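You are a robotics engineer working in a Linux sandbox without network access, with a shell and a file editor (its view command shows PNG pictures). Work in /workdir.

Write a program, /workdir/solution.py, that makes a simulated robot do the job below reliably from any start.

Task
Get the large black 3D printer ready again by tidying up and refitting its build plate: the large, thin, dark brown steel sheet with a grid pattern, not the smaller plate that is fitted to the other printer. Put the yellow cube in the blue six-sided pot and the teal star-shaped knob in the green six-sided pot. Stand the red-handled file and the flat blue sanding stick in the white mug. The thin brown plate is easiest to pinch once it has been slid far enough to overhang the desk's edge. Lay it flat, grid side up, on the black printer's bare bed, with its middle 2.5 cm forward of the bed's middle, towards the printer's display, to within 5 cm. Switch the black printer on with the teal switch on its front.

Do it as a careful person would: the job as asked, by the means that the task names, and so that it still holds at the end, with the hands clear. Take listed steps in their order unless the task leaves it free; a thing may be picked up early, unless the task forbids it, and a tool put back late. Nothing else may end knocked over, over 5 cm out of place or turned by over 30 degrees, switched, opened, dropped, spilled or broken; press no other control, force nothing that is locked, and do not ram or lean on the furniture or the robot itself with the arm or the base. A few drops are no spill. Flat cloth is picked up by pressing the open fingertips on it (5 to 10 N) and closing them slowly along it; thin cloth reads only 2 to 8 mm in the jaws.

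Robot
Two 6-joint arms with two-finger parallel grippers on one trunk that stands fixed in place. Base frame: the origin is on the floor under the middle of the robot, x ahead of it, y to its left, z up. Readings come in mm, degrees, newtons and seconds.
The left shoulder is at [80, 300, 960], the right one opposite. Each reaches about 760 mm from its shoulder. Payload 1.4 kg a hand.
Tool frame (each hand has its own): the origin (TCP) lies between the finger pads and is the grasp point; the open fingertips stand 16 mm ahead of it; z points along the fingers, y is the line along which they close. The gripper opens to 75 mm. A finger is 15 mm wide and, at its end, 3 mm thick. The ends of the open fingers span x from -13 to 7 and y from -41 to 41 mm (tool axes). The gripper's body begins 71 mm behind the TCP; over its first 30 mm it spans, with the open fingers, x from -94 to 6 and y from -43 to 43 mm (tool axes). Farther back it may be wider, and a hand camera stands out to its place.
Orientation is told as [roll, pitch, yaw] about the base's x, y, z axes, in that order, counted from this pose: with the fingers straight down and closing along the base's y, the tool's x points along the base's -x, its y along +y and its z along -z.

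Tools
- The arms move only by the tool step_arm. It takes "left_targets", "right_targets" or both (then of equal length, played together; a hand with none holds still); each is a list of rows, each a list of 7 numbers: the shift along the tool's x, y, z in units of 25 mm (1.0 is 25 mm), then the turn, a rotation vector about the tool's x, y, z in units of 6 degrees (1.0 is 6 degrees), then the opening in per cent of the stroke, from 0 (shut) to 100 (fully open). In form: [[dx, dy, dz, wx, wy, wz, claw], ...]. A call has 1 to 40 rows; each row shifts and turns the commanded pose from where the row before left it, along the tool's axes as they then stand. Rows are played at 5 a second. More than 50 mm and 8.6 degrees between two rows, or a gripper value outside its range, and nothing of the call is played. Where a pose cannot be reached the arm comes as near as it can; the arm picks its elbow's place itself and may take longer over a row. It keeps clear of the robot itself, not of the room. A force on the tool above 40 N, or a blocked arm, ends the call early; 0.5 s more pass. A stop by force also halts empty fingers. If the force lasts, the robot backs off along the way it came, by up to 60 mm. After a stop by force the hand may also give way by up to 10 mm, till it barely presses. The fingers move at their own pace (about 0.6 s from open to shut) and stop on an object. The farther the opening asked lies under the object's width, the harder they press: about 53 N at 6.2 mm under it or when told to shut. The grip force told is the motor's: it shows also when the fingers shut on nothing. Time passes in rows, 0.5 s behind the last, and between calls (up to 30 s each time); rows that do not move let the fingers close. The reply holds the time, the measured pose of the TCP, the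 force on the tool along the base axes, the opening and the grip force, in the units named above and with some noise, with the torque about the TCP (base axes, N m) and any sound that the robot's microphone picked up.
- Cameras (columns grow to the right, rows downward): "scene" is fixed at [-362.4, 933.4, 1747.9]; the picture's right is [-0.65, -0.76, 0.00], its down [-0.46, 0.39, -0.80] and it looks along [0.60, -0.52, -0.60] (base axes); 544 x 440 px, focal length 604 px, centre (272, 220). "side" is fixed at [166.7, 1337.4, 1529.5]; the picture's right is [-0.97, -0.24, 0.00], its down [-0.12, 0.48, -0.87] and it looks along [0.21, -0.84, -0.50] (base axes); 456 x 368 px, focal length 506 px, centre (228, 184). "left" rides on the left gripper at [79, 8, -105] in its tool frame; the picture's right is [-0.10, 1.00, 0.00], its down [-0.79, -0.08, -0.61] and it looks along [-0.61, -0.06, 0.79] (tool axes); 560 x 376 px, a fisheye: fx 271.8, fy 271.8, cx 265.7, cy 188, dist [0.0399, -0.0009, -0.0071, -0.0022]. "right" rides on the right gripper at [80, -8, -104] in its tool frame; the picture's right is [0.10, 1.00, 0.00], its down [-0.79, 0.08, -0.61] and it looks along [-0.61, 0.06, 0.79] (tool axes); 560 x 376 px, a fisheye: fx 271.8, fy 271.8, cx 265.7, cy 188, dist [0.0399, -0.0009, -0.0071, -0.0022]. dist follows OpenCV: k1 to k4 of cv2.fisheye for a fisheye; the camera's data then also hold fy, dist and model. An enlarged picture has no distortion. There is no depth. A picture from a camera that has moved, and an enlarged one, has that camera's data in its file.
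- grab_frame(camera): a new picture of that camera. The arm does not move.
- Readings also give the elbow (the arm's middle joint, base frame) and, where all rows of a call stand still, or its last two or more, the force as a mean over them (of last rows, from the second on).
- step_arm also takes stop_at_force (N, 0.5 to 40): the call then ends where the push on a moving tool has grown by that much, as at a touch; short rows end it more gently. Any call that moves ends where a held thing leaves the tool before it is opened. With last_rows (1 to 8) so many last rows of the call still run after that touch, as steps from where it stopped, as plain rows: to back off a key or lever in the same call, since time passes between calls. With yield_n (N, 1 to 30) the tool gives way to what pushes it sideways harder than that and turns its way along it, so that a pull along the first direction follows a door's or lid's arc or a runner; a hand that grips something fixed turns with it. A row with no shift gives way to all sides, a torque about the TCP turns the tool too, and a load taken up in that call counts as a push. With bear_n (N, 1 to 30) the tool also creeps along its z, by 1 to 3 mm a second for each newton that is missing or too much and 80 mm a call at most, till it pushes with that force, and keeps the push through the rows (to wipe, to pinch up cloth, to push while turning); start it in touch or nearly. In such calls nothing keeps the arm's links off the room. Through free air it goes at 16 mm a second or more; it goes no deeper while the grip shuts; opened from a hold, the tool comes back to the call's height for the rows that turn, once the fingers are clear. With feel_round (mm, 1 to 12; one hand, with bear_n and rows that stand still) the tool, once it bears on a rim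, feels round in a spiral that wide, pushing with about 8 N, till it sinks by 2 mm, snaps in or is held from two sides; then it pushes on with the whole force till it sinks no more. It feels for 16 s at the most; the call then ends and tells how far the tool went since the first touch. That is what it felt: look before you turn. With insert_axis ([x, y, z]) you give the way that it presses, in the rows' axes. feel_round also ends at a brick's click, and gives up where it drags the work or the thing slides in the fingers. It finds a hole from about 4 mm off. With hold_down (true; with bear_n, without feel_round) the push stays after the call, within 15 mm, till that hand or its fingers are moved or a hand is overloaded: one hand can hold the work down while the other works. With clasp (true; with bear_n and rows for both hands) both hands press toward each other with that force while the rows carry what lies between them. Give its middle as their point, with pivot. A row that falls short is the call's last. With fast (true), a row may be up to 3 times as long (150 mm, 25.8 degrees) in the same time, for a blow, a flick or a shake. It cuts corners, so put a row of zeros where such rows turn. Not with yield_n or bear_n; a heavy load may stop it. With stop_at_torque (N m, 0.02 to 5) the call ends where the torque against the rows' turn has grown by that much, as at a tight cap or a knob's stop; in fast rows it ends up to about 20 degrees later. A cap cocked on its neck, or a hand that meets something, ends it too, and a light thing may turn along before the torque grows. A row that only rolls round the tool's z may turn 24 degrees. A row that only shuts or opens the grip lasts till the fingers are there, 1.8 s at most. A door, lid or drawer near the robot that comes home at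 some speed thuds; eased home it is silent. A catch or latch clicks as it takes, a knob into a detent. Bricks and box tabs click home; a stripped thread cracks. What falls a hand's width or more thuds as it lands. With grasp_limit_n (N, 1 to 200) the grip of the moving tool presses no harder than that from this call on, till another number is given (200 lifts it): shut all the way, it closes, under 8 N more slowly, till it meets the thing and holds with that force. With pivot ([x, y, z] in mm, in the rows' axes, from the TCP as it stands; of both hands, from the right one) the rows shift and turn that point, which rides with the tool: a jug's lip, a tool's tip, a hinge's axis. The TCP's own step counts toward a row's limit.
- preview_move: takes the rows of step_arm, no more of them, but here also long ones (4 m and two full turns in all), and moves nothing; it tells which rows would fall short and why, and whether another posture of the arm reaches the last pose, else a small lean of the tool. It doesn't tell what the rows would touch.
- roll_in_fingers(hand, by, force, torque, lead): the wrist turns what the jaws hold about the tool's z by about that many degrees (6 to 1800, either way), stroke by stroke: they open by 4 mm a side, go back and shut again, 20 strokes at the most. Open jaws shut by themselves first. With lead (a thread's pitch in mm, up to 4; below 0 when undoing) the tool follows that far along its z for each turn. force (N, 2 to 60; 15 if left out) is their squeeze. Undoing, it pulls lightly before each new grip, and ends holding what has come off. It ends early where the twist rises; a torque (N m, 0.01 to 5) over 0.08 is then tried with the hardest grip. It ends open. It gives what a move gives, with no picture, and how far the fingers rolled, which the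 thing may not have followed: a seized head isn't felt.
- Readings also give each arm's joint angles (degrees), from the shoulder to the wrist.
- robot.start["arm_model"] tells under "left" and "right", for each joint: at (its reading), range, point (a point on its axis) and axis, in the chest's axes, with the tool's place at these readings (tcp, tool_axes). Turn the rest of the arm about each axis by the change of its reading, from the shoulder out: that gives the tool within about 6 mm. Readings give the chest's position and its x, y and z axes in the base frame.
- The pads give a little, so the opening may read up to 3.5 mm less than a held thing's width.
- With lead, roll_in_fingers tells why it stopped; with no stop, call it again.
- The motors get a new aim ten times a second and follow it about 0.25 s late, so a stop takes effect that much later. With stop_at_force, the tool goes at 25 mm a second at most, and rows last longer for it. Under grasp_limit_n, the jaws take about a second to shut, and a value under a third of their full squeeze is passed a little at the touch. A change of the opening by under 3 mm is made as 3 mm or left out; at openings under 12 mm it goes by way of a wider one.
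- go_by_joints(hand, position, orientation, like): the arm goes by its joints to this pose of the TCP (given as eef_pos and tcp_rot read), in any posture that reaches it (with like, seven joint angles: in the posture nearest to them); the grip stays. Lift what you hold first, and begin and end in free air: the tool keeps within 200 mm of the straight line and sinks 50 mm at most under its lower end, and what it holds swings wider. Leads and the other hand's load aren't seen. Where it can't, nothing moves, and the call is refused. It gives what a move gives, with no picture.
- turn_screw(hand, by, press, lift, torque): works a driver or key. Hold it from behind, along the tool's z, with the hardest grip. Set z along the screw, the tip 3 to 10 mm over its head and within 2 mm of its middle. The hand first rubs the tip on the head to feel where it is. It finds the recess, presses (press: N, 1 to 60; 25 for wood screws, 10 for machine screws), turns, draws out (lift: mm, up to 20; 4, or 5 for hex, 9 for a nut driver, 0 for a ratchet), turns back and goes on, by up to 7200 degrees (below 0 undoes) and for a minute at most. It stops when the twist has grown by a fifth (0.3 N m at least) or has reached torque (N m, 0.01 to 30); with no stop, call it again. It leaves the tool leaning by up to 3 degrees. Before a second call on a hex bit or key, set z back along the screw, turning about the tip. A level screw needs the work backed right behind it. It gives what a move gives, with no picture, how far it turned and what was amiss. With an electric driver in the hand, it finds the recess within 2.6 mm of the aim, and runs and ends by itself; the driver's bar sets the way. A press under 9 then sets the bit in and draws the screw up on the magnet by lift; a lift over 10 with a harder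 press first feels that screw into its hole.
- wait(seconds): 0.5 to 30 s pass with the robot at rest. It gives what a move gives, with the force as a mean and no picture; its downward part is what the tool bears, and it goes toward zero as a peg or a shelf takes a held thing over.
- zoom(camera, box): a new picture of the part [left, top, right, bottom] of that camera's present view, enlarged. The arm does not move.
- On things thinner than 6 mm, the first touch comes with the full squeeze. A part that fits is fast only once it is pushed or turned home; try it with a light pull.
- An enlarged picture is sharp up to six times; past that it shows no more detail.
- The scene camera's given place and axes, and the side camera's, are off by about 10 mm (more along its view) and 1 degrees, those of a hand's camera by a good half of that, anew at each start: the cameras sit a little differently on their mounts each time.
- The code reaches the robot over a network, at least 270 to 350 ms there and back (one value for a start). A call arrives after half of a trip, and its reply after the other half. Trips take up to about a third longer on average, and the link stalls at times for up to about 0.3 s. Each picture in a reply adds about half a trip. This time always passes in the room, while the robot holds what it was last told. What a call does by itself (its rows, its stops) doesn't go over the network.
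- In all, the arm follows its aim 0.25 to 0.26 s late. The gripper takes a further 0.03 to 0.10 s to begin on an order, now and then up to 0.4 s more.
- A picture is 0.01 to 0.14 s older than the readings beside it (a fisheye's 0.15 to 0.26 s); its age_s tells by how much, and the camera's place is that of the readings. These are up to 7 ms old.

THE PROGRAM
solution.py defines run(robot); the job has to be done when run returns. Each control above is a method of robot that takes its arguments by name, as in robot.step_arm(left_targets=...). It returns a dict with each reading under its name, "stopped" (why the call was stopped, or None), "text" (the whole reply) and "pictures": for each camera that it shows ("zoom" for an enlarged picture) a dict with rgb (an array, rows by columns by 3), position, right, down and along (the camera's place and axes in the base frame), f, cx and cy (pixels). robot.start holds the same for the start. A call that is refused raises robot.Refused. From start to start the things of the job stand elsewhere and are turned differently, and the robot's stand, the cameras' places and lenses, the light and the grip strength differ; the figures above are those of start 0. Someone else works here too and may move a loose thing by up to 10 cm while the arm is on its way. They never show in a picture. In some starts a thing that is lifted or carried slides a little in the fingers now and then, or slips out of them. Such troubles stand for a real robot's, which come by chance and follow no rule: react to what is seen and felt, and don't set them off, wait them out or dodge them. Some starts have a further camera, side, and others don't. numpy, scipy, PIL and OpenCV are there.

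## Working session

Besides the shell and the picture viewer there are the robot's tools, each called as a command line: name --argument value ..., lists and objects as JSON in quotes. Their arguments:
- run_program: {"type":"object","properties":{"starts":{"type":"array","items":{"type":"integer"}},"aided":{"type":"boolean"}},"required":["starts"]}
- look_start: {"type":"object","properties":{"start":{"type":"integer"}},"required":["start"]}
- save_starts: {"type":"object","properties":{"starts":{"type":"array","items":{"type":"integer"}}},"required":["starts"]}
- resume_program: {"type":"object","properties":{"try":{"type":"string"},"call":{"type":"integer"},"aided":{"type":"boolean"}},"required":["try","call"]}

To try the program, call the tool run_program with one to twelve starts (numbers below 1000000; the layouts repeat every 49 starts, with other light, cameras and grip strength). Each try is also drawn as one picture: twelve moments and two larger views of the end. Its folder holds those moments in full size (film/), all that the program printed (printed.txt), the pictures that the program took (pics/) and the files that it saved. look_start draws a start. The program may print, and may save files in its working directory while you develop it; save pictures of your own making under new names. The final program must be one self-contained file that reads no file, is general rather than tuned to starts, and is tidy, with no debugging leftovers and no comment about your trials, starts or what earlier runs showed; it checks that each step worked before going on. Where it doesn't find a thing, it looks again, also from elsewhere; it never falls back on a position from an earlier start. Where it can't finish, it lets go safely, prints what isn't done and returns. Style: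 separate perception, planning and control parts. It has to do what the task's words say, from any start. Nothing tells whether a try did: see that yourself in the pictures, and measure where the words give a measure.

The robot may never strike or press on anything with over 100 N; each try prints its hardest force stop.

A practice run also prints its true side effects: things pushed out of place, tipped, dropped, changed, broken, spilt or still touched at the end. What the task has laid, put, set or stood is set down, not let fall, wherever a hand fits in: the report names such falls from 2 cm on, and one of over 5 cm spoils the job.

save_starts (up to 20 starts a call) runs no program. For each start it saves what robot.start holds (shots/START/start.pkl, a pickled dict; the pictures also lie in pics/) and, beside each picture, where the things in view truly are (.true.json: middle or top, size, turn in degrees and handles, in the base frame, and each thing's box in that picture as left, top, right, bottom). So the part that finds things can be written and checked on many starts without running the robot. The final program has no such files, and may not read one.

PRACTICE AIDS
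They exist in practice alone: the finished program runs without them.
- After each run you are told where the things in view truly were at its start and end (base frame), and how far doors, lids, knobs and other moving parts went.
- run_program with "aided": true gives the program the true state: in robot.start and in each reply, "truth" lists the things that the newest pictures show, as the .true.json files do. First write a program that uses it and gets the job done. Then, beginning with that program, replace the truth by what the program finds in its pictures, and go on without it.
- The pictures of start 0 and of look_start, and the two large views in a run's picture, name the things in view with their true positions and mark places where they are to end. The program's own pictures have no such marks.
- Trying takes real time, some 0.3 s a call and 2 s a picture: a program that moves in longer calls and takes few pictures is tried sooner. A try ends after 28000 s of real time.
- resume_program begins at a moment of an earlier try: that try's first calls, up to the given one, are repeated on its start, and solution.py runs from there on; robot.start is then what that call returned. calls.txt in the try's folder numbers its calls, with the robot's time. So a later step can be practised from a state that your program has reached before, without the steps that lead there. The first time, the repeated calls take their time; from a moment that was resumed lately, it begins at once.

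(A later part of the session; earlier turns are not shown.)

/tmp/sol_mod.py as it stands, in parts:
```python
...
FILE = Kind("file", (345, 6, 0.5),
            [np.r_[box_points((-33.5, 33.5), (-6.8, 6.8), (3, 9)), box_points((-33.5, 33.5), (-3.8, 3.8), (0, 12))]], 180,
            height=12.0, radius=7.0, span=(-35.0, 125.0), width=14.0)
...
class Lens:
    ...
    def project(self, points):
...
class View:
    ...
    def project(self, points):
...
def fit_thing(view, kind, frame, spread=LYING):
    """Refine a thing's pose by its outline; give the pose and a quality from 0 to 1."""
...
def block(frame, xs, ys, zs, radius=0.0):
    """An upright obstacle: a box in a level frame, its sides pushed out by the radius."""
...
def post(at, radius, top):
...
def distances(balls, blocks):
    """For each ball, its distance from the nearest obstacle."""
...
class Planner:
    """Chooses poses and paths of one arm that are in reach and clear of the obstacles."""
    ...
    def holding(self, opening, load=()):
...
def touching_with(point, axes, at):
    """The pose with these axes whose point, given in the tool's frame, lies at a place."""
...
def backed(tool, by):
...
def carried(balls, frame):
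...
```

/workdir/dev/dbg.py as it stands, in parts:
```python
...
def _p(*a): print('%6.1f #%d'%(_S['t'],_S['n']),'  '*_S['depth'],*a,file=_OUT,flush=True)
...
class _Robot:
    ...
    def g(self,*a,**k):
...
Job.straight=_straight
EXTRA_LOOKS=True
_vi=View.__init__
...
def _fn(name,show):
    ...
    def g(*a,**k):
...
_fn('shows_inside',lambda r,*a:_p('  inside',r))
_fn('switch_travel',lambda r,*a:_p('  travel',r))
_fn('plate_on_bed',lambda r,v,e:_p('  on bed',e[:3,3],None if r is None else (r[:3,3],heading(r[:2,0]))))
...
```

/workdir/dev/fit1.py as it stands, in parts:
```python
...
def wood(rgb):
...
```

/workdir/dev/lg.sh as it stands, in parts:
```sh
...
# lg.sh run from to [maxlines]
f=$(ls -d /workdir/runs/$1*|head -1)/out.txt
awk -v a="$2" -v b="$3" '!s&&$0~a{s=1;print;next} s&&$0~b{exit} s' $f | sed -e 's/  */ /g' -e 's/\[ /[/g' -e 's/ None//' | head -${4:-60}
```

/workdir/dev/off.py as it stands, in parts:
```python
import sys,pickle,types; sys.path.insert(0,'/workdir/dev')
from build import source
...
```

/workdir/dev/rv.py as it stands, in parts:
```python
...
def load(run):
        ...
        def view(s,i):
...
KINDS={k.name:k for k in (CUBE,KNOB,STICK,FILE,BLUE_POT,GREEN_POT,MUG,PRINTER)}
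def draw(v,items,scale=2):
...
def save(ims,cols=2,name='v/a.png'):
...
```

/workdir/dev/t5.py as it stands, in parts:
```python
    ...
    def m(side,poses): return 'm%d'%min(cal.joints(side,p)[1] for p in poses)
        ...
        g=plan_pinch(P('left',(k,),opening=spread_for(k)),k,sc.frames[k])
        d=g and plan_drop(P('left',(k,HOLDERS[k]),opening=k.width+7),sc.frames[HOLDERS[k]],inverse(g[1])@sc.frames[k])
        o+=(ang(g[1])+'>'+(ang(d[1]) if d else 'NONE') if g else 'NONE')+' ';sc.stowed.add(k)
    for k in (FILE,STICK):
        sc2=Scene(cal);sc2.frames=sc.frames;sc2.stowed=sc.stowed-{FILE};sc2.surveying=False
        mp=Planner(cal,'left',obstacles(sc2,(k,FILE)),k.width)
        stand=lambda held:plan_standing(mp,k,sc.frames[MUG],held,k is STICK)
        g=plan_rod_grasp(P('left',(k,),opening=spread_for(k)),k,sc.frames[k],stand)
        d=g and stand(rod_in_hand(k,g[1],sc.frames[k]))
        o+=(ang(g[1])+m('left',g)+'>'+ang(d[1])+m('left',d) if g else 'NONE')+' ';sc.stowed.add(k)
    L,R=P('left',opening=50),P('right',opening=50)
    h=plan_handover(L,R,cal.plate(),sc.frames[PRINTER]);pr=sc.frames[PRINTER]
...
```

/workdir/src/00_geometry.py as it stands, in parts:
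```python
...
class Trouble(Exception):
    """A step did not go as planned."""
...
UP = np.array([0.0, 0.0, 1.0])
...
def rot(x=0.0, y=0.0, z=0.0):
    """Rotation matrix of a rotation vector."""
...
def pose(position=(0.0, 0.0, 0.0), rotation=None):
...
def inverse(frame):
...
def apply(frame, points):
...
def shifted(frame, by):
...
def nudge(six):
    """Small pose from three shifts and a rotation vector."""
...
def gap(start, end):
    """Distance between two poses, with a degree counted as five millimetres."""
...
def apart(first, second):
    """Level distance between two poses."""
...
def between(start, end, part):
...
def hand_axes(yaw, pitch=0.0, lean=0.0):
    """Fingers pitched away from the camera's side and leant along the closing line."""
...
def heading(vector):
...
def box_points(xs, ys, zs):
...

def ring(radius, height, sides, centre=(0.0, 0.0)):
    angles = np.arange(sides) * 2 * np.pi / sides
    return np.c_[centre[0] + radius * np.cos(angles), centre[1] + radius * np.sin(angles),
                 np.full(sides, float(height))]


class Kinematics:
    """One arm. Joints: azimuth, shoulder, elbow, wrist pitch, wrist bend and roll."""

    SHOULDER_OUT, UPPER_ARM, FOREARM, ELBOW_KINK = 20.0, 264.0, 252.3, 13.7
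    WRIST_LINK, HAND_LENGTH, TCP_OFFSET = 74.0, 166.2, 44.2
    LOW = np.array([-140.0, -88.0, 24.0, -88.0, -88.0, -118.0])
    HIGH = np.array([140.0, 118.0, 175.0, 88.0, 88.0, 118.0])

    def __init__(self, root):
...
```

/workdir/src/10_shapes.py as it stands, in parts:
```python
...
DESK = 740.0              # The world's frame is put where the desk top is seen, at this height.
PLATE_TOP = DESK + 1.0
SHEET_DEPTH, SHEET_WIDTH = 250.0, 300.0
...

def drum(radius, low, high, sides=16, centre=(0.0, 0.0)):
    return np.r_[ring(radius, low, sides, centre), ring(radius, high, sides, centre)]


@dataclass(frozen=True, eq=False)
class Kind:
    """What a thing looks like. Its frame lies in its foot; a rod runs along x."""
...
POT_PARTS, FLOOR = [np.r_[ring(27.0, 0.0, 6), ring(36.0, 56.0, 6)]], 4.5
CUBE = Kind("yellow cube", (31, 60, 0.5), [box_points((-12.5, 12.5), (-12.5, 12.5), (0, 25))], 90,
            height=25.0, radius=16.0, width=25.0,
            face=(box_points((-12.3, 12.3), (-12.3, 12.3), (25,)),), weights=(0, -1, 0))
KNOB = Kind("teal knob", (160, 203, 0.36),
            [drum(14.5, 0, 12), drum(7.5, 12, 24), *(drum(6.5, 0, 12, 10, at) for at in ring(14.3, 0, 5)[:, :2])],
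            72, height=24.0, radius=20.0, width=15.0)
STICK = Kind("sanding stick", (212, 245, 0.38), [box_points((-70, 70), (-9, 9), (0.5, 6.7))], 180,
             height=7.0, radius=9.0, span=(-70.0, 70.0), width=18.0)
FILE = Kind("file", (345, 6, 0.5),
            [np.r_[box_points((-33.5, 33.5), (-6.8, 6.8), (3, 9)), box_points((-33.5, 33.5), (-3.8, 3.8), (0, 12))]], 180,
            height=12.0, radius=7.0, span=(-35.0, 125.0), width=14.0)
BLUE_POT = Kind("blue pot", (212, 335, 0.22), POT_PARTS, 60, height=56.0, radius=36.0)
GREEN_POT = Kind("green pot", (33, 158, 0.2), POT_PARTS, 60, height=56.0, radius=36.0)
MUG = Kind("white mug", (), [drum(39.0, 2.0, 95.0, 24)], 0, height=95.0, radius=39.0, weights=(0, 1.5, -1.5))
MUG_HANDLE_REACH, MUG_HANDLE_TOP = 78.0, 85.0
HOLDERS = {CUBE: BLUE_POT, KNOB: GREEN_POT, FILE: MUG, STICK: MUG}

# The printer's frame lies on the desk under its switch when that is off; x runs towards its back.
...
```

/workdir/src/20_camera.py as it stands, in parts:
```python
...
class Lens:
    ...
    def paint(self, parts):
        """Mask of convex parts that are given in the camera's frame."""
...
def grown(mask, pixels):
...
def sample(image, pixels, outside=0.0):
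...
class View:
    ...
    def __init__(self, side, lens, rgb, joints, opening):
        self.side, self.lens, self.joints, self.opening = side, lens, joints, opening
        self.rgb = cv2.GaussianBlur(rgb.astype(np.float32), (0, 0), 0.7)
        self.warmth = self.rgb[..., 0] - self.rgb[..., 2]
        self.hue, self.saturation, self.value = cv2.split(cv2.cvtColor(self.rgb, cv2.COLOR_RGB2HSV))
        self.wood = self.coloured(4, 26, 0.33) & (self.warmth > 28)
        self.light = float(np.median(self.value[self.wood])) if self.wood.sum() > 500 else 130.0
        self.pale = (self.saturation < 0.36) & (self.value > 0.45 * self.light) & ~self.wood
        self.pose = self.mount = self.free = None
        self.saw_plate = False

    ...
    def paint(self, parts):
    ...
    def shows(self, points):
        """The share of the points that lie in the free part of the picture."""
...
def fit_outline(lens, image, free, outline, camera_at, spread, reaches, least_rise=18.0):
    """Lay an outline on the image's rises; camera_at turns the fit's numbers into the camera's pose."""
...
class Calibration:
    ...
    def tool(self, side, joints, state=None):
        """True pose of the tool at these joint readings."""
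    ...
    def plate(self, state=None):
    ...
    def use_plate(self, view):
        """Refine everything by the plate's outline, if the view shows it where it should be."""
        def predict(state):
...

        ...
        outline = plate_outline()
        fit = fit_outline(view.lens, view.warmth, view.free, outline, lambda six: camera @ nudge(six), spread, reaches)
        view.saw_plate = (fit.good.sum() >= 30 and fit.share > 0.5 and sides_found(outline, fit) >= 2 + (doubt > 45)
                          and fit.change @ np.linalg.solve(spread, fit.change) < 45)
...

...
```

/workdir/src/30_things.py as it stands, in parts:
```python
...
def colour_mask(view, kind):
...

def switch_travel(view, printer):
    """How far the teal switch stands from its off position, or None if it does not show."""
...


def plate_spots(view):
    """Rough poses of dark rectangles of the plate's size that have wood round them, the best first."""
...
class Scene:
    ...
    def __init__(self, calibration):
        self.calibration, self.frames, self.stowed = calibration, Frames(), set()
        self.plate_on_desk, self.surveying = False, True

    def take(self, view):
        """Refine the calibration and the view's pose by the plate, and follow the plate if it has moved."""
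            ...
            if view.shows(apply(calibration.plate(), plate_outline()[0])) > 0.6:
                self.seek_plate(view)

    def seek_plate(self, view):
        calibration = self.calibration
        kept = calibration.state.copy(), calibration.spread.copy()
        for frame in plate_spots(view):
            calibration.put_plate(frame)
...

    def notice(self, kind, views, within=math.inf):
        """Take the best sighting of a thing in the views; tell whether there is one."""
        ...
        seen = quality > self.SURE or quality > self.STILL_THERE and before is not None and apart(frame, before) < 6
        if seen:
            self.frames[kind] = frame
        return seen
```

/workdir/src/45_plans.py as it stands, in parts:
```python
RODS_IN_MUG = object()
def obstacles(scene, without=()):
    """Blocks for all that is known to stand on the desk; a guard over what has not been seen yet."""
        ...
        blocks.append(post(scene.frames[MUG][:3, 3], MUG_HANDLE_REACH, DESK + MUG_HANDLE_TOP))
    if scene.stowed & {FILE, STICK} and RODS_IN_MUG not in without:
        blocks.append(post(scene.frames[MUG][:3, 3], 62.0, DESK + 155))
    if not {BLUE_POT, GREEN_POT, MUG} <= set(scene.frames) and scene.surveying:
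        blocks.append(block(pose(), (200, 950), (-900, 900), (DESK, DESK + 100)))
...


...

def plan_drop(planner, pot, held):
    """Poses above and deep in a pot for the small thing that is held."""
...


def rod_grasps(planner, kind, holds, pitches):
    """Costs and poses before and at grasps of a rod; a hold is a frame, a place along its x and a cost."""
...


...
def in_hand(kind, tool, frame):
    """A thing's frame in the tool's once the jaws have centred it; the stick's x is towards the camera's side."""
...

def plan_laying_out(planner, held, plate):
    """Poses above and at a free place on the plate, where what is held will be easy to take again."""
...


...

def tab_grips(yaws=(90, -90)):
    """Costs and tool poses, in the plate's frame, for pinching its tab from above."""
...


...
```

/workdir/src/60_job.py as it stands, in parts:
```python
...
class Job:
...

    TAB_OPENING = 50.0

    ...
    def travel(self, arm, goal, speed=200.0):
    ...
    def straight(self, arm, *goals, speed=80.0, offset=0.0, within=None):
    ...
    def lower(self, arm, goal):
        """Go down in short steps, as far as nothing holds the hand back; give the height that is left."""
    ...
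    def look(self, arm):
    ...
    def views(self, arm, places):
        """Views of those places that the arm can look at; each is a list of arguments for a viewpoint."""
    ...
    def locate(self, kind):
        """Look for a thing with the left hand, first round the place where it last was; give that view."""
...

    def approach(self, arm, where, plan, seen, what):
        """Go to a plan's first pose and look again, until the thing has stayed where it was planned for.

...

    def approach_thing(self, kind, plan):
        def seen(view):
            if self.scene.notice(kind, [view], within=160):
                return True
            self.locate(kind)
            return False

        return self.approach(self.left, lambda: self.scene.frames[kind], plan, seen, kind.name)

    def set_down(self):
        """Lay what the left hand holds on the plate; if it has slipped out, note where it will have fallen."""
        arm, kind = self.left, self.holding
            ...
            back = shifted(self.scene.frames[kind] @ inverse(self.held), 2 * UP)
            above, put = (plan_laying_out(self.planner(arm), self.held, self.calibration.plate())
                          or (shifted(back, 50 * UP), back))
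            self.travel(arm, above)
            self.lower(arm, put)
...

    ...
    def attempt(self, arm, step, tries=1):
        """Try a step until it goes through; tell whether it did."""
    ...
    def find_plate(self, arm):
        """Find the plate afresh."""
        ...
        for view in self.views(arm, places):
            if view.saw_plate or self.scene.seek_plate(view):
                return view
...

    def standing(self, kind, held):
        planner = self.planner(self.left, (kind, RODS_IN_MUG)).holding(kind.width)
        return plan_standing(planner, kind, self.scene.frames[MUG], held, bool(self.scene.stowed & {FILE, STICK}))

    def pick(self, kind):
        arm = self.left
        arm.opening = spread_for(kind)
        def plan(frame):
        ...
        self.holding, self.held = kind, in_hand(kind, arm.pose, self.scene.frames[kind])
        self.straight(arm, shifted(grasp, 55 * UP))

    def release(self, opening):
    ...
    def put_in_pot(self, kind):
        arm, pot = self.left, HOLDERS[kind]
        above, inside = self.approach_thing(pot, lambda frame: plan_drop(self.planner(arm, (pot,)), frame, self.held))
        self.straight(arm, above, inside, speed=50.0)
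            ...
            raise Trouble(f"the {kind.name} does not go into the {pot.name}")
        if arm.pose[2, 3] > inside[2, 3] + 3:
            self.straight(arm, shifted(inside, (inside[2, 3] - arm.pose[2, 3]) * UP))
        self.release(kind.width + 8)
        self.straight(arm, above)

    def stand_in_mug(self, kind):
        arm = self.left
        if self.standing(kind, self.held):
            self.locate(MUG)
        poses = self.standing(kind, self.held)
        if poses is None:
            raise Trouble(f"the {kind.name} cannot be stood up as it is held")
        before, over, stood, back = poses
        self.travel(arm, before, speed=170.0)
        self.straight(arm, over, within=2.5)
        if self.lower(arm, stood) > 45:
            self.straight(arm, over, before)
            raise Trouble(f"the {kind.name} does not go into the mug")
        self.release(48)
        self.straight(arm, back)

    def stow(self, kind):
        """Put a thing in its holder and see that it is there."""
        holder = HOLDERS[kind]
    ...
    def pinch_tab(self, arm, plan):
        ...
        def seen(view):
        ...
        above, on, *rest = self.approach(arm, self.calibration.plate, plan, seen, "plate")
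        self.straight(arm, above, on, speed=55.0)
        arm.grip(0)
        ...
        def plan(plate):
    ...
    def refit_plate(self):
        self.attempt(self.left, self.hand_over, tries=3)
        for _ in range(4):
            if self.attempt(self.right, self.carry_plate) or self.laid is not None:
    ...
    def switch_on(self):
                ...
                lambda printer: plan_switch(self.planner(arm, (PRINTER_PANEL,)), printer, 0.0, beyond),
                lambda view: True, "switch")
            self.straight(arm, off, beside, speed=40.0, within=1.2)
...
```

```bash
cd /workdir; cat > /tmp/a.py <<'EOF'
import sys; sys.path.insert(0,'/workdir/dev')
from rv import *
import dataclasses,re,glob
vs=[];ims=[]
for run in ('011_start0','012_start1','012_start2','012_start3','012_start4'):
    L=load(run);txt=open(glob.glob('runs/'+run)[0]+'/out.txt').read()
    i=int(re.search(r'pick file.*?look (\d+)',txt,re.S).group(1))
    for j in (i,4,6): 
        v=L.view(j);vs.append((v,L.view(i+1).frames['file']))
    v,f=vs[-3];f=fit_thing(v,FILE,f)[0]
    im=draw(v,[(FILE,f,(255,255,0))],3);c=(v.project(f[:3,3]+(0,0,6))*3).astype(int);ims.append(np.uint8(255*(im[max(0,c[1]-200):c[1]+200,c[0]-110:c[0]+110]/255)**.6))
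save(ims,5)
def handle(half,w,h,ch,n=12,sq=2):
    t=np.arange(n)*2*np.pi/n;c=np.sign(np.cos(t))*abs(np.cos(t))**(2/sq);s=np.sign(np.sin(t))*abs(np.sin(t))**(2/sq)
    return [np.array([[x,k*w*a,6+k*h*b] for x,k in ((-half,1-ch/7),(ch-half,1),(half-ch,1),(half,1-ch/7)) for a,b in zip(c,s)])]
def ev(k): return np.array([fit_thing(v,k,f)[1] for v,f in vs])
print('old',ev(FILE))
for w in ((-1,1,0),(-1,0.5,0.5),(-1,2,-1)):
    k=dataclasses.replace(FILE,weights=w);q=ev(k);print('old',w,q.mean().round(2),q[::3])
for half,wd,ch,sq in itertools.product((33.5,35),(7,),(1.5,3),(2,3)):
    k=dataclasses.replace(FILE,parts=handle(half,wd,6,ch,12,sq),weights=(-1,1,0));q=ev(k);print(half,wd,ch,sq,q.mean().round(2),q[::3])
EOF
python3 /tmp/a.py
```

```text
old [0.5  0.89 0.85 0.5  0.82 0.92 0.55 0.7  0.84 0.67 0.8  1.   0.7  0.88 0.7 ]
old (-1, 1, 0) 0.73 [0.79 0.78 0.84 0.8  0.84]
old (-1, 0.5, 0.5) 0.73 [0.8  0.78 0.86 0.8  0.86]
old (-1, 2, -1) 0.73 [0.75 0.74 0.83 0.8  0.83]
33.5 7 1.5 2 0.97 [0.97 0.94 0.94 0.96 0.91]
33.5 7 1.5 3 0.87 [0.92 0.87 0.93 0.93 0.91]
33.5 7 3 2 0.96 [0.9  0.94 0.86 0.89 0.89]
33.5 7 3 3 0.95 [0.96 1.   0.89 0.92 0.88]
35 7 1.5 2 0.87 [0.8  0.8  0.79 0.77 0.8 ]
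35 7 1.5 3 0.78 [0.78 0.73 0.74 0.69 0.72]
35 7 3 2 0.92 [0.85 0.84 0.88 0.84 0.86]
35 7 3 3 0.82 [0.81 0.82 0.82 0.81 0.82]
```

View /workdir/v/a.png

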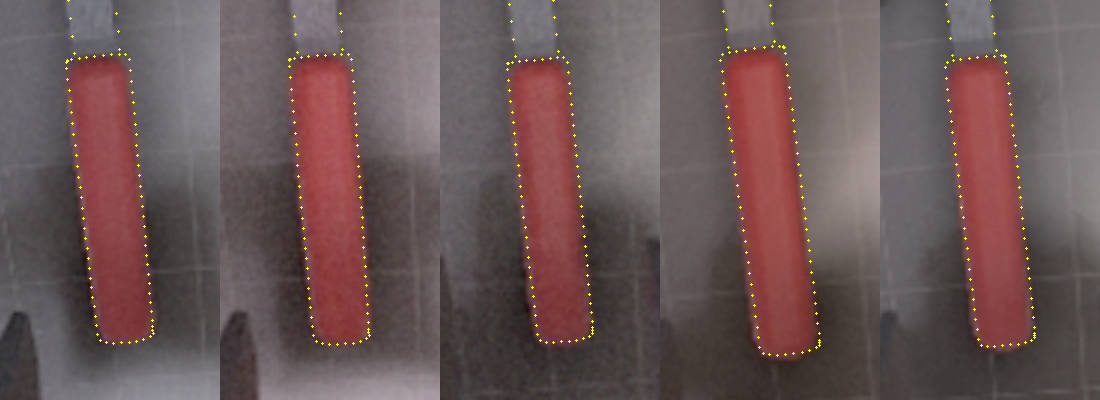

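```bash
cd /workdir; cat >> /tmp/a.py <<'EOF'
print()
for half,wd,ch in itertools.product((33.5,34),(6.7,7),(1.5,2.2)):
  for w in ((),(-1,1,0),(-1,2,-1)):
    k=dataclasses.replace(FILE,parts=handle(half,wd,6,ch,12,2),weights=w);q=ev(k);print(half,wd,ch,w,q.mean().round(2),q[::3])
EOF
python3 /tmp/a.py | tail -24
```

```text
33.5 6.7 1.5 () 0.77 [0.79 0.71 0.64 0.73 0.75]
33.5 6.7 1.5 (-1, 1, 0) 0.99 [1.   0.99 0.97 1.   0.95]
33.5 6.7 1.5 (-1, 2, -1) 0.99 [1.   0.99 0.95 0.99 0.95]
33.5 6.7 2.2 () 0.78 [0.77 0.68 0.7  0.79 0.84]
33.5 6.7 2.2 (-1, 1, 0) 0.99 [0.99 1.   0.96 0.97 0.95]
33.5 6.7 2.2 (-1, 2, -1) 0.99 [1.   1.   0.96 0.97 0.95]
33.5 7 1.5 () 0.79 [0.63 0.62 0.55 0.7  0.75]
33.5 7 1.5 (-1, 1, 0) 0.97 [0.97 0.94 0.94 0.96 0.91]
33.5 7 1.5 (-1, 2, -1) 0.97 [0.96 0.95 0.94 0.96 0.91]
33.5 7 2.2 () 0.8 [0.61 0.61 0.58 0.75 0.81]
33.5 7 2.2 (-1, 1, 0) 0.98 [0.96 0.99 0.96 0.96 0.95]
33.5 7 2.2 (-1, 2, -1) 0.98 [0.97 0.99 0.95 0.97 0.95]
34 6.7 1.5 () 0.78 [0.83 0.74 0.62 0.73 0.79]
34 6.7 1.5 (-1, 1, 0) 0.95 [0.96 0.92 0.96 0.95 0.95]
34 6.7 1.5 (-1, 2, -1) 0.94 [0.96 0.87 0.92 0.95 0.94]
34 6.7 2.2 () 0.79 [0.82 0.74 0.74 0.79 0.85]
34 6.7 2.2 (-1, 1, 0) 1.0 [1.   0.99 1.   1.   1.  ]
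34 6.7 2.2 (-1, 2, -1) 1.0 [1.   0.99 0.99 1.   1.  ]
34 7 1.5 () 0.8 [0.67 0.68 0.62 0.69 0.73]
34 7 1.5 (-1, 1, 0) 0.92 [0.9  0.87 0.91 0.88 0.91]
34 7 1.5 (-1, 2, -1) 0.91 [0.9  0.82 0.88 0.88 0.91]
34 7 2.2 () 0.81 [0.7  0.62 0.61 0.77 0.79]
34 7 2.2 (-1, 1, 0) 0.99 [0.97 0.97 0.96 0.96 0.96]
34 7 2.2 (-1, 2, -1) 0.98 [0.97 0.96 0.96 0.96 0.96]
```

```bash
cd /workdir; cat > dev/ed.py <<'EOF'
class Ed:
    def __init__(s,f): s.f='/workdir/'+f;s.s=open(s.f).read()
    def sub(s,a,b):
        assert s.s.count(a)==1,(s.f,a,s.s.count(a)); s.s=s.s.replace(a,b); return s.w()
    def cut(s,a,b,new):
        i=s.s.index(a);j=s.s.index(b,i);s.s=s.s[:i]+new+s.s[j:]; return s.w()
    def w(s): open(s.f,'w').write(s.s); return s
EOF
python3 - <<'EOF'
import sys; sys.path.insert(0,'/workdir/dev')
from ed import Ed
e=Ed('src/10_shapes.py')
e.cut('def drum(','@dataclass','''def drum(radius, low, high, sides=16):
    return np.r_[ring(radius, low, sides), ring(radius, high, sides)]


def knob_parts():
    """Five lobes and the hub."""
    angles = np.radians(np.arange(-36, 37, 9))
    rim = (17.5 + 3 * np.cos(5 * angles))[:, None] * np.c_[np.cos(angles), np.sin(angles)]
    lobe = np.array([(x, y, z) for x, y in (*rim, (0, 0)) for z in (0, 12)])
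    return [lobe @ rot(z=turn) for turn in range(0, 360, 72)] + [drum(7.5, 12, 24)]


def file_handle():
    """An oval bar with blunted ends."""
    stations = ((-34.0, 0.69), (-31.8, 1.0), (31.8, 1.0), (34.0, 0.69))
    return np.array([(x, 6.7 * size * y, 6 + 6 * size * z) for x, size in stations for y, z, _ in ring(1, 0, 12)])


''')
e.cut('KNOB = Kind(','STICK = Kind','''KNOB = Kind("teal knob", (160, 203, 0.36), knob_parts(), 72, height=24.0, radius=20.0, width=15.0, weights=(1, -1, 0))
''')
e.cut('FILE = Kind(','BLUE_POT = Kind','''FILE = Kind("file", (345, 6, 0.5), [file_handle()], 180,
            height=12.0, radius=7.0, span=(-35.0, 125.0), width=14.0, weights=(-1, 2, -1))
''')
e.sub('''MUG_HANDLE_REACH, MUG_HANDLE_TOP = 78.0, 85.0
''','''MUG_HANDLE_REACH, MUG_HANDLE_TOP = 78.0, 85.0
LEANING = pose((-29.0, 0.0, FLOOR), rot(y=-57))   # In the mug's frame, with x up along a rod that rests on the rim.
''')
e=Ed('src/00_geometry.py')
e.cut('def ring(','class Kinematics','''def ring(radius, height, sides):
    angles = np.arange(sides) * 2 * np.pi / sides
    return np.c_[radius * np.cos(angles), radius * np.sin(angles), np.full(sides, float(height))]


''')
e=Ed('src/20_camera.py')
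e.sub('''        self.pale =''','''        self.wood_warmth = float(np.median(self.warmth[self.wood])) if self.wood.any() else 80.0
        self.pale =''')
e.sub('''        fit = fit_outline(view.lens, view.warmth, view.free, outline, lambda six: camera @ nudge(six), spread, reaches)
''','''        fit = fit_outline(view.lens, view.warmth, view.free, outline, lambda six: camera @ nudge(six), spread, reaches,
                          least_rise=min(18.0, 0.25 * view.wood_warmth))
''')
e=Ed('src/30_things.py')
e.sub('''def switch_travel(''','''def rod_lean(view, mug):
    """The heading towards which a rod leans out of the mug, or None if none shows there."""
    mask, top = colour_mask(view, FILE) | colour_mask(view, STICK), box_points((110, 138), (-4, 4), (-4, 4))
    scores = {}
    for turn in range(0, 360, 8):
        body = view.paint([apply(pose(mug[:3, 3], rot(z=turn)) @ LEANING, top)])
        scores[turn] = ((mask & body).sum() / max(1, body.sum())
                        - np.mean(np.r_[mask[grown(body, 16) & ~grown(body, 10)], 0]))
    best = max(scores, key=scores.get)
    return best if scores[best] > 0.3 else None


def hidden_by_mug(view, rod, kind, mug):
    """Whether a rod that has been let down is out of sight wherever the mug's wall should hide it."""
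    grid = box_points(kind.span[1] - np.arange(0.0, 110.0, 3.0), (-16, 0, 16), (kind.height / 2,)).reshape(-1, 3, 3)
    pixels = view.project(apply(rod, grid))
    wall = ~grown(~view.paint([apply(mug, drum(MUG.radius, 0, MUG.height))]), 22) & view.lens.lit
    rows = pixels[(sample(wall, pixels) > 0.99).all(axis=1)]
    left, middle, right = sample(view.rgb[..., 1], rows).T
    plain = (sample(view.saturation, rows[:, 1]) < 0.42) & (np.abs(2 * middle - left - right) < 0.25 * (left + right))
    return plain.sum() >= 0.7 * len(plain)


def switch_travel(''')
e.sub('''        self.plate_on_desk, self.surveying = False, True
''','''        self.plate_on_desk, self.surveying = False, True
        self.lean = None        # The heading of a rod that is in the mug.
''')
e.sub('''        if seen:
            self.frames[kind] = frame
        return seen''','''        if seen:
            self.frames[kind] = frame
        if seen and kind is MUG:
            self.lean = next((lean for lean in (rod_lean(views[-1], frame), self.lean) if lean is not None), None)
        return seen

    def on_plate(self):
        """The things that, as far as is known, still lie on the plate."""
        places = {kind: apply(inverse(self.calibration.plate()) @ self.frames[kind], [(x, 0, 0) for x in kind.span])
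                  for kind in HOLDERS if kind in self.frames and kind not in self.stowed}
        return [kind for kind, ends in places.items()
                if (np.abs(ends[:, :2]) < (SHEET_DEPTH / 2 + 15, SHEET_WIDTH / 2 + 15)).all(axis=1).any()]''')
e=Ed('src/45_plans.py')
e.sub('''    if scene.stowed & {FILE, STICK} and RODS_IN_MUG not in without:
        blocks.append(post(scene.frames[MUG][:3, 3], 62.0, DESK + 155))
''','''    if scene.stowed & {FILE, STICK}:
        mug = pose(scene.frames[MUG][:3, 3], rot(z=scene.lean or 0))
        if RODS_IN_MUG not in without:
            blocks.append(post(mug[:3, 3], 62.0, DESK + 155))
        elif scene.lean is not None:
            blocks.append(block(mug, (42, 56), (0, 0), (0, 143), 6.0))
''')
e.cut('def plan_drop','def rod_grasps','''def plan_drop(planner, kind, pot, held):
    """Poses above and deep in a pot; room is left for the fingers where they are wider than what they hold."""
    azimuth, foot = planner.azimuth(pot[:3, 3]), apply(pot, (0, 0, FLOOR + 12))
    level = math.degrees(math.atan2(-held[0, 2], -held[2, 2]))
    options = []
    for swing, tilt in itertools.product((0, 20, -20, 45, -45, 80, -80), (-5, 0, 10, -12, 20, -20, 32)):
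        drop = touching_with(held[:3, 3], hand_axes(azimuth + swing, level + tilt), foot)
        drop = shifted(drop, (0.6 if kind is CUBE else 0.0) * (foot - drop[:3, 3]) * (1, 1, 0))
        options.append((0.1 * abs(swing) + abs(tilt + 5), [shifted(drop, 66 * UP), drop]))
    return planner.best(options)


''')
e.cut('def plan_laying_out','def tab_grips','''def plan_laying_out(planner, kind, held, plate):
    """Poses above and at a free place on the plate, where a held rod will be easy to take again."""
    options = []
    for x, y, turn in itertools.product((10, -40, 60), (0, 60, -60), range(-180, 180, 30)):
        place = apply(plate, (x, y, PLATE_TOP - DESK + 1))
        frame = pose(place, rot(z=planner.azimuth(place) + 180 + turn))
        if distances(carried(kind.balls, frame), planner.blocks).min() > 20:
            put = frame @ inverse(held)
            options.append((0.1 * (abs(x - 10) + abs(y)) + 0.2 * abs(abs(turn) - 30), [shifted(put, 50 * UP), put]))
    return planner.best(options, touching=True)


def plan_standing(planner, kind, mug, held, lean):
    """Poses that stand a held rod in the mug: before it, over it, on its floor, and drawn back.

    The first rod is slanted to one side; the next goes in beside the one that leans there already.
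    """
    azimuth, depth = planner.azimuth(mug[:3, 3]), MUG.height - FLOOR
    foot, upright = apply(held, (kind.span[1], 0, kind.height / 2)), 90 - math.degrees(math.atan2(held[2, 0], held[0, 0]))
    places = ([(np.zeros(3), slant) for slant in (13, -13, 0)] if lean is None
              else [(rot(z=lean + turn)[:, 0], 0) for turn in (90, -90)])
    options = []
    for swing, tilt, (side, slant) in itertools.product((0, 15, -15, 32, -32, 50, -50), (0, -8, 8, -16, 16, 24), places):
        axes, ahead = hand_axes(azimuth + swing, upright + tilt, slant), rot(z=azimuth + swing)[:, 0]
        up = axes @ held[:3, 0] / (axes @ held[:3, 0])[2]
        cost = 0.15 * abs(swing) + 0.8 * abs(tilt) + (12 if lean is None and not slant else 0) + 3 * side @ ahead
        if lean is not None:
            ends = 18 * side + np.outer((-depth / 2, depth / 2), up - UP)
            room = min(27 - np.linalg.norm(ends, axis=1).max(), (ends @ side).min() - 10)
            cost += 3 + 3 * max(0.0, 6 - room) if room > 0 else math.inf
        middle = mug[:3, 3] + (FLOOR + depth / 2) * UP + 18 * side
        over, stood = (touching_with(foot, axes, middle + rise * up) for rise in (depth / 2 + 18, 2 - depth / 2))
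        options.append((cost, [shifted(over, 8 * UP - 65 * ahead), over, stood, shifted(backed(stood, 60), 30 * UP)]))
    return planner.best(options, touching=True)


''')
e=Ed('src/60_job.py')
e.cut('    def approach(self','    def set_down','''    def approach(self, arm, where, plan, seen, seek, what):
        """Go to a plan's first pose and look again, until the thing has stayed where it was planned for.

        What doesn't show from there is sought from farther off. Gives the plan's poses, the first two of
        them set right by the last look.
        """
        stayed = False
        for _ in range(4):
            frame = where()
            poses = plan(frame)
            if poses is None:
                raise Trouble(f"the {arm.side} hand cannot get at the {what}")
            self.travel(arm, poses[0])
            if not seen(self.look(arm)) and not stayed:
                seek()
                stayed = apart(frame, where()) < 7
            elif gap(frame, where()) < 25 and apart(frame, where()) < 12:
                return [where() @ inverse(frame) @ tool for tool in poses[:2]] + poses[2:]
        raise Trouble(f"the {what} is not where the {arm.side} hand expects it")

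    def approach_thing(self, kind, plan):
        return self.approach(self.left, lambda: self.scene.frames[kind], plan,
                             lambda view: self.scene.notice(kind, [view], within=160), lambda: self.locate(kind), kind.name)

''')
e.sub('''            above, put = (plan_laying_out(self.planner(arm), self.held, self.calibration.plate())
                          or (shifted(back, 50 * UP), back))
''','''            above, put = (kind.is_rod and plan_laying_out(self.planner(arm), kind, self.held, self.calibration.plate())
                          or (backed(back, 45), back))
''')
e.sub('"""Lay what the left hand holds on the plate; if','"""Put down what the left hand holds; if')
e.cut('    def standing(','    def pick(','''    def standing(self, kind, held):
        planner = self.planner(self.left, (kind, RODS_IN_MUG)).holding(self.ROD_OPENING)
        crowded = self.scene.stowed & {FILE, STICK}
        return plan_standing(planner, kind, self.scene.frames[MUG], held, self.scene.lean if crowded else None)

''')
e.sub('    TAB_OPENING = 50.0','    TAB_OPENING, ROD_OPENING = 50.0, 44.0')
e.sub('''        self.straight(arm, shifted(grasp, 55 * UP))
''','''        self.straight(arm, shifted(between(grasp, before, 0.2), 4 * UP), before)
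''')
e.sub('plan_drop(self.planner(arm, (pot,)), frame, self.held)','plan_drop(self.planner(arm, (pot,)), kind, frame, self.held)')
e.sub('''        if arm.pose[2, 3] > inside[2, 3] + 3:
''','''        if arm.pose[2, 3] > inside[2, 3] + 5:
''')
e.sub('self.release(kind.width + 8)','self.release(kind.width + 6)')
e.cut('    def stand_in_mug','    def stow(','''    def stand_in_mug(self, kind):
        arm = self.left
        for _ in range(2):
            if self.standing(kind, self.held):
                self.locate(MUG)
            poses = self.standing(kind, self.held)
            if poses is None:
                raise Trouble(f"the {kind.name} cannot be stood up as it is held")
            before, over, stood, back = poses
            self.travel(arm, before, speed=170.0)
            self.straight(arm, over, within=2.5)
            if self.lower(arm, stood) < 30 and hidden_by_mug(self.look(arm), arm.pose @ self.held, kind, self.scene.frames[MUG]):
                self.release(self.ROD_OPENING)
                return self.straight(arm, back)
            self.straight(arm, over, before)
        raise Trouble(f"the {kind.name} does not go into the mug")

''')
e.cut('''        def seen(view):
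            if not view.saw_plate:''','''        self.straight(arm, above, on''','''        def seen(view):
            return view.saw_plate or self.scene.refit_plate(view, [self.calibration.plate()])

        arm.opening = self.TAB_OPENING
        above, on, *rest = self.approach(arm, self.calibration.plate, plan, seen, lambda: self.find_plate(arm), "plate")
''')
e.sub('self.scene.seek_plate(view)','self.scene.refit_plate(view, plate_spots(view))')
e.sub('''lambda view: True, "switch")''','''lambda view: True, None, "switch")''')
e.sub('''        self.attempt(self.left, self.hand_over, tries=3)
''','''        if self.scene.on_plate():
            return False
        self.attempt(self.left, self.hand_over, tries=3)
''')
e=Ed('src/30_things.py')
e.sub('self.seek_plate(view)','self.refit_plate(view, plate_spots(view))')
e.sub('''    def seek_plate(self, view):
''','''    def refit_plate(self, view, frames):
        """Fit the plate afresh, from each of these rough poses in turn; tell whether it was found."""
''')
e.sub('for frame in plate_spots(view):','for frame in frames:')
e=Ed('dev/dbg.py')
e.sub('EXTRA_LOOKS=True','EXTRA_LOOKS=False')
e.sub("_fn('switch_travel'","_fn('rod_lean',lambda r,*a:r is not None and _p('  lean',r))\n_fn('hidden_by_mug',lambda r,*a:_p('  hidden',r))\n_fn('switch_travel'")
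e=Ed('dev/t5.py')
e.sub("sc.frames[HOLDERS[k]],inverse","k,sc.frames[HOLDERS[k]],inverse")
e.cut("        sc2=Scene","        g=plan_rod","""        sc.lean=None if k is FILE else lean
        mp=Planner(cal,'left',obstacles(sc,(k,RODS_IN_MUG)),44)
        stand=lambda held:plan_standing(mp,k,sc.frames[MUG],held,sc.lean)
""")
e.sub("rod_in_hand(k,g[1],sc.frames[k]))\n","in_hand(k,g[1],sc.frames[k]))\n        if k is FILE: lean=heading(-(d[2]@in_hand(k,g[1],sc.frames[k]))[:3,0])\n")
e.sub("m('left',d) if g else","m('left',d) if d else")
EOF
cat > /tmp/a.py <<'EOF'
import sys; sys.path.insert(0,'/workdir/dev')
from rv import *
import glob,re
for run in ('012_start1','012_start2','012_start3','012_start4'):
    L=load(run)
    for i in range(len(L)):
        v=L.view(i)
        if v.side!='left' or 'white mug' not in v.frames: continue
        mug=v.frames['white mug'];t=v.truth['hand file']
        if v.holding in('file','sanding stick') and apart(v.tool,mug)<70 and v.tool[2,3]<900:
            k=KINDS[v.holding];print(run,i,v.holding,v.tool[2,3].round(),hidden_by_mug(v,v.tool@v.held,k,mug),'| if mug were 40 higher',hidden_by_mug(v,v.tool@v.held,k,shifted(mug,(0,0,40))))
        elif v.shows(mug[:3,3]+[[0,0,100]])>0 and apart(v.tool,mug)<250 and apart(v.tool,mug)>70: print(run,i,v.holding,'lean',rod_lean(v,mug),t['yaw'],t['centre'][2])
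L=load('012_start3');v=L.view(42);print(v.wood_warmth)
EOF
python3 /tmp/a.py; python3 dev/t5.py
```

```text
012_start1 7 None lean None -90.0 747.0
012_start1 8 yellow cube lean None -90.0 747.0
012_start1 11 teal knob lean None -90.0 747.0
012_start1 12 None lean None -90.0 747.0
012_start1 14 file lean None -160.0 911.0
012_start1 18 file 892.0 True | if mug were 40 higher False
012_start1 19 file 867.0 True | if mug were 40 higher True
012_start1 20 None lean 256 77.0 815.0
012_start1 22 sanding stick lean 248 77.0 815.0
012_start1 27 None lean 256 77.0 814.0
012_start1 30 sanding stick lean 256 77.0 814.0
012_start1 34 sanding stick 895.0 True | if mug were 40 higher False
012_start1 35 sanding stick 871.0 True | if mug were 40 higher False
012_start1 36 None lean 256 77.0 814.0
012_start1 37 None lean 264 77.0 814.0
012_start2 14 file lean None -142.0 892.0
012_start2 18 file 881.0 True | if mug were 40 higher True
012_start2 19 file 861.0 True | if mug were 40 higher True
012_start2 20 None lean 288 90.0 817.0
012_start2 22 sanding stick lean 288 90.0 817.0
012_start2 26 sanding stick 896.0 True | if mug were 40 higher False
012_start2 27 sanding stick 874.0 True | if mug were 40 higher False
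012_start2 28 None lean 32 90.0 817.0
012_start3 11 teal knob lean None -90.0 747.0
012_start3 14 file lean None 178.0 883.0
012_start3 15 file lean None -147.0 971.0
012_start3 16 file lean None 134.0 947.0
012_start3 21 file 894.0 True | if mug were 40 higher False
012_start3 22 file 869.0 True | if mug were 40 higher True
012_start3 23 None lean 296 100.0 814.0
012_start3 25 sanding stick lean 280 100.0 814.0
012_start3 26 sanding stick lean 288 100.0 814.0
012_start3 30 sanding stick 897.0 True | if mug were 40 higher False
012_start3 31 sanding stick 871.0 True | if mug were 40 higher True
012_start3 32 None lean 0 100.0 814.0
012_start3 33 None lean 24 100.0 814.0
012_start3 34 None lean 160 100.0 814.0
012_start4 8 yellow cube lean None -90.0 747.0
012_start4 9 yellow cube lean None -90.0 747.0
012_start4 22 None lean None -90.0 747.0
012_start4 32 None lean None -90.0 747.0
012_start4 42 None lean None -90.0 747.0
012_start4 52 None lean None -90.0 747.0
012_start4 55 file lean None -164.0 882.0
012_start4 59 file 893.0 True | if mug were 40 higher True
012_start4 60 file 870.0 True | if mug were 40 higher True
012_start4 61 None lean 256 88.0 814.0
012_start4 63 sanding stick lean 280 88.0 814.0
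012_start4 67 sanding stick 896.0 True | if mug were 40 higher False
012_start4 68 sanding stick 871.0 True | if mug were 40 higher False
012_start4 69 None lean 192 88.0 814.0
37.26828384399414
0 0/20>15/14 -14/20>28/14 90/-9m29>17/81m37 -90/-18m19>17/72m55 | -90/0m45 -120,220 90/0m9 short 0 lean 1 0/38 | 0/42 0.1s
1 0/20>-7/14 -26/20>6/14 90/-9m10>36/81m31 90/-9m14>54/81m14 | -90/0m36 -120,205 90/0m6 short 12 lean 4 0/38 | 0/42 0.2s
2 0/20>34/14 -4/20>20/14 90/-18m37>7/72m55 -90/-18m22>7/72m53 | -90/0m44 -120,220 90/12m9 short 1 lean 7 0/38 | 0/42 0.2s
3 0/20>5/14 -24/20>15/14 90/-18m17>0/72m53 90/-18m20>0/72m55 | -90/12m16 -120,220 90/-22m8 short 12 lean 1 0/38 | 0/42 0.2s
4 0/20>19/14 -16/20>13/20 90/-18m26>-16/72m52 90/-18m27>0/72m52 | -90/0m38 -120,220 90/24m8 short 39 lean 7 0/38 | 0/42 0.3s
5 0/20>34/14 -2/20>20/14 90/-18m34>6/72m54 -90/-18m25>6/72m51 | -90/0m41 -120,220 90/12m10 short 1 lean 7 0/38 | 0/42 0.2s
6 0/20>6/14 -15/20>19/15 90/-9m25>27/81m42 90/-9m26>27/81m38 | -90/0m29 -120,220 90/0m6 short 39 lean 7 0/38 | 0/42 0.4s
7 0/20>41/14 -3/20>19/14 90/-18m35>11/72m45 -90/-18m23>11/72m54 | -90/0m35 -120,220 90/0m7 short 12 lean 4 0/38 | 0/42 0.2s
8 0/20>34/14 -6/20>20/14 90/-18m37>7/72m40 -90/-18m19>7/72m49 | -90/0m41 -120,220 90/12m10 short 1 lean 7 0/38 | 0/42 0.2s
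9 0/20>20/14 -24/20>7/14 90/-18m19>38/72m30 90/-18m22>38/72m42 | -90/0m45 -120,220 90/0m9 short 0 lean 1 0/38 | 0/42 0.1s
10 0/20>33/29 0/19>22/14 90/-9m29>37/81m27 -90/-18m15>54/72m18 | -90/0m35 -120,220 90/12m9 short 27 lean 10 0/38 | 0/42 0.4s
11 0/20>31/14 -11/20>22/14 90/-18m40>19/72m52 -90/-18m24>19/72m49 | -90/0m44 -120,220 90/0m9 short 0 lean 1 0/38 | 0/42 0.1s
12 0/20>9/14 -26/29>-2/24 90/-18m12>-6/80m27 90/-18m15>-6/80m37 | -90/0m28 -120,220 90/-12m5 short 0 lean 4 0/38 | 0/42 0.2s
13 0/20>6/15 -21/20>4/20 90/-18m21>-2/72m37 90/-18m24>-2/72m47 | -90/0m41 -120,220 90/12m10 short 1 lean 7 0/38 | 0/42 0.2s
14 0/20>36/14 -7/20>28/14 90/-18m38>15/72m55 -90/-18m18>15/72m52 | -90/0m41 -120,220 90/12m10 short 1 lean 7 0/38 | 0/42 0.2s
15 0/20>25/14 -6/20>27/14 90/-9m41>9/81m30 -90/-18m28>9/72m47 | -90/0m40 -120,220 90/0m9 short 0 lean 1 0/38 | 0/42 0.1s
16 0/20>28/14 -9/20>3/14 90/-18m42>17/72m42 -90/-18m26>17/72m39 | -90/0m40 -120,220 90/0m11 short 0 lean 1 0/38 | 0/42 0.1s
17 0/20>24/14 -8/20>26/14 90/-9m38>57/81m33 -90/-18m26>57/72m41 | -90/0m42 -120,220 90/0m9 short 0 lean 1 0/38 | 0/42 0.1s
18 0/20>37/14 -11/20>23/14 90/-18m39>9/72m52 -90/-18m23>9/72m49 | -90/0m40 -120,220 90/0m11 short 0 lean 1 0/38 | 0/42 0.1s
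19 0/20>1/14 -25/20>18/14 90/-18m20>27/72m49 -90/-18m14>27/72m44 | -90/0m15 -120,220 90/-22m6 short 0 lean 1 0/38 | NOSW 0.2s
20 0/20>23/14 -6/20>41/39 90/-18m31>2/72m41 90/-18m18>2/72m51 | -90/0m40 -120,220 90/24m8 short 39 lean 7 0/38 | 0/42 0.3s
21 0/20>11/14 -16/20>17/15 90/-18m27>0/72m45 90/-18m28>0/72m54 | -90/0m39 -120,220 90/12m10 short 1 lean 7 0/38 | 0/42 0.2s
22 0/20>42/14 0/20>34/14 90/-18m37>12/72m50 90/-18m30>12/72m56 | -90/0m37 -120,220 90/0m9 short 0 lean 1 0/38 | 0/42 0.1s
23 0/20>28/14 -6/20>17/14 90/-18m37>30/72m42 -90/-18m20>30/72m57 | -90/0m35 -120,220 90/0m7 short 12 lean 4 0/38 | 0/42 0.2s
24 0/20>40/14 -5/19>29/14 90/-18m41>21/72m49 -90/-18m30>21/72m47 | -90/0m40 -120,220 90/0m9 short 0 lean 1 0/38 | 0/42 0.1s
25 0/20>17/14 -21/20>9/14 90/-18m24>11/72m55 90/-18m26>11/72m54 | -90/0m24 -120,220 90/0m8 short 0 lean 1 0/38 | 0/42 0.1s
26 0/20>0/14 -25/20>7/14 90/-18m14>2/72m22 90/-18m17>2/72m35 | -90/12m16 -120,220 90/-22m8 short 12 lean 1 0/38 | 0/42 0.2s
27 0/20>28/14 -9/20>23/29 90/-18m38>7/72m55 -90/-18m14>7/72m52 | -90/0m35 -120,220 90/0m7 short 12 lean 4 0/38 | 0/42 0.1s
28 0/20>33/14 -8/20>24/20 90/-18m39>11/72m28 -90/-18m17>11/72m40 | -90/0m45 -120,220 90/12m9 short 1 lean 7 0/38 | 0/42 0.1s
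29 0/20>29/14 -6/19>28/14 90/-18m42>8/72m47 -90/-18m28>8/72m45 | -90/0m40 -120,220 90/0m9 short 0 lean 1 0/38 | 0/42 0.1s
30 0/20>17/14 -21/20>8/20 90/-18m20>16/72m20 90/-18m23>1/72m25 | -90/0m41 -120,205 90/12m10 short 1 lean 7 0/38 | 0/42 0.2s
31 0/20>21/14 -13/20>17/29 90/-18m32>2/80m28 90/-18m25>2/80m38 | -90/0m35 -120,220 90/12m9 short 27 lean 10 0/38 | 0/42 0.3s
32 0/20>9/14 -16/20>22/14 90/-18m26>33/72m54 -90/-9m13>68/81m17 | -90/0m35 -120,220 90/0m7 short 12 lean 4 0/38 | 0/42 0.2s
33 0/20>31/14 -8/20>25/14 90/-18m39>38/72m38 -90/-18m16>38/72m57 | -90/0m41 -120,220 90/12m10 short 1 lean 7 0/38 | 0/42 0.2s
34 0/29>-7/25 -27/29>2/25 90/-18m10>-11/72m27 90/-18m13>-28/72m36 | -90/0m24 -120,215 90/0m7 short 39 lean 7 0/38 | 0/42 0.4s
35 0/20>19/14 -17/20>5/14 90/-18m27>11/72m40 -90/-9m11>11/81m39 | -90/0m28 -120,220 90/-12m5 short 0 lean 4 0/38 | 0/42 0.2s
36 0/20>28/14 -9/20>26/29 90/-18m39>19/72m33 -90/-18m15>19/72m44 | -90/0m41 -120,220 90/12m10 short 1 lean 7 0/38 | 0/42 0.2s
37 0/20>17/14 -14/20>12/14 90/-18m32>1/72m55 -90/-9m17>1/81m36 | -90/0m41 -120,220 90/12m10 short 1 lean 7 0/38 | 0/42 0.2s
38 0/20>15/14 -21/19>24/14 90/-18m24>12/72m44 -90/-18m8>12/72m42 | -90/0m24 -120,220 90/0m8 short 0 lean 1 0/38 | 0/42 0.1s
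39 0/20>36/14 -6/19>31/14 90/-18m42>7/72m52 -90/-18m29>7/72m50 | -90/0m40 -120,220 90/0m9 short 0 lean 1 0/38 | 0/42 0.1s
40 0/20>10/14 -22/20>0/14 90/-18m19>4/72m30 90/-9m19>4/81m42 | -90/0m40 -120,220 90/12m10 short 1 lean 7 0/38 | 0/42 0.2s
41 0/20>4/14 -20/20>15/14 90/-9m20>5/81m38 -90/-18m9>5/72m56 | -90/0m40 -120,220 90/0m11 short 0 lean 1 0/38 | 0/42 0.1s
42 0/20>28/14 -4/20>19/14 90/-18m36>6/72m37 -90/-18m22>-10/72m44 | -90/0m41 -120,220 90/12m10 short 1 lean 7 0/38 | 0/42 0.2s
43 0/20>23/14 -14/19>18/14 90/-18m35>12/72m52 -90/-18m20>27/72m52 | -90/0m24 -120,220 90/0m8 short 0 lean 1 0/38 | 0/42 0.1s
44 0/29>9/25 -15/29>-7/50 90/-18m27>-1/80m18 90/-18m17>-1/80m30 | -90/0m34 -120,220 90/12m9 short 27 lean 10 0/38 | 0/42 0.3s
45 0/20>28/14 -5/20>32/20 90/-18m37>17/72m25 -90/-18m20>17/72m37 | -90/0m41 -120,220 90/12m10 short 1 lean 7 0/38 | 0/42 0.2s
46 0/20>28/14 -20/20>17/14 90/-18m26>4/72m53 -90/-18m10>4/72m55 | -90/0m24 -120,220 90/0m8 short 0 lean 1 0/38 | 0/42 0.1s
47 0/20>25/14 -7/20>29/14 90/-9m39>11/81m27 -90/-18m27>11/72m44 | -90/0m41 -120,220 90/0m9 short 0 lean 1 0/38 | 0/42 0.1s
48 0/20>-5/14 -28/20>0/14 90/-18m10>-9/72m42 90/-9m11>-9/81m38 | -90/0m34 -120,220 90/0m7 short 12 lean 4 0/38 | 0/42 0.1s
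```

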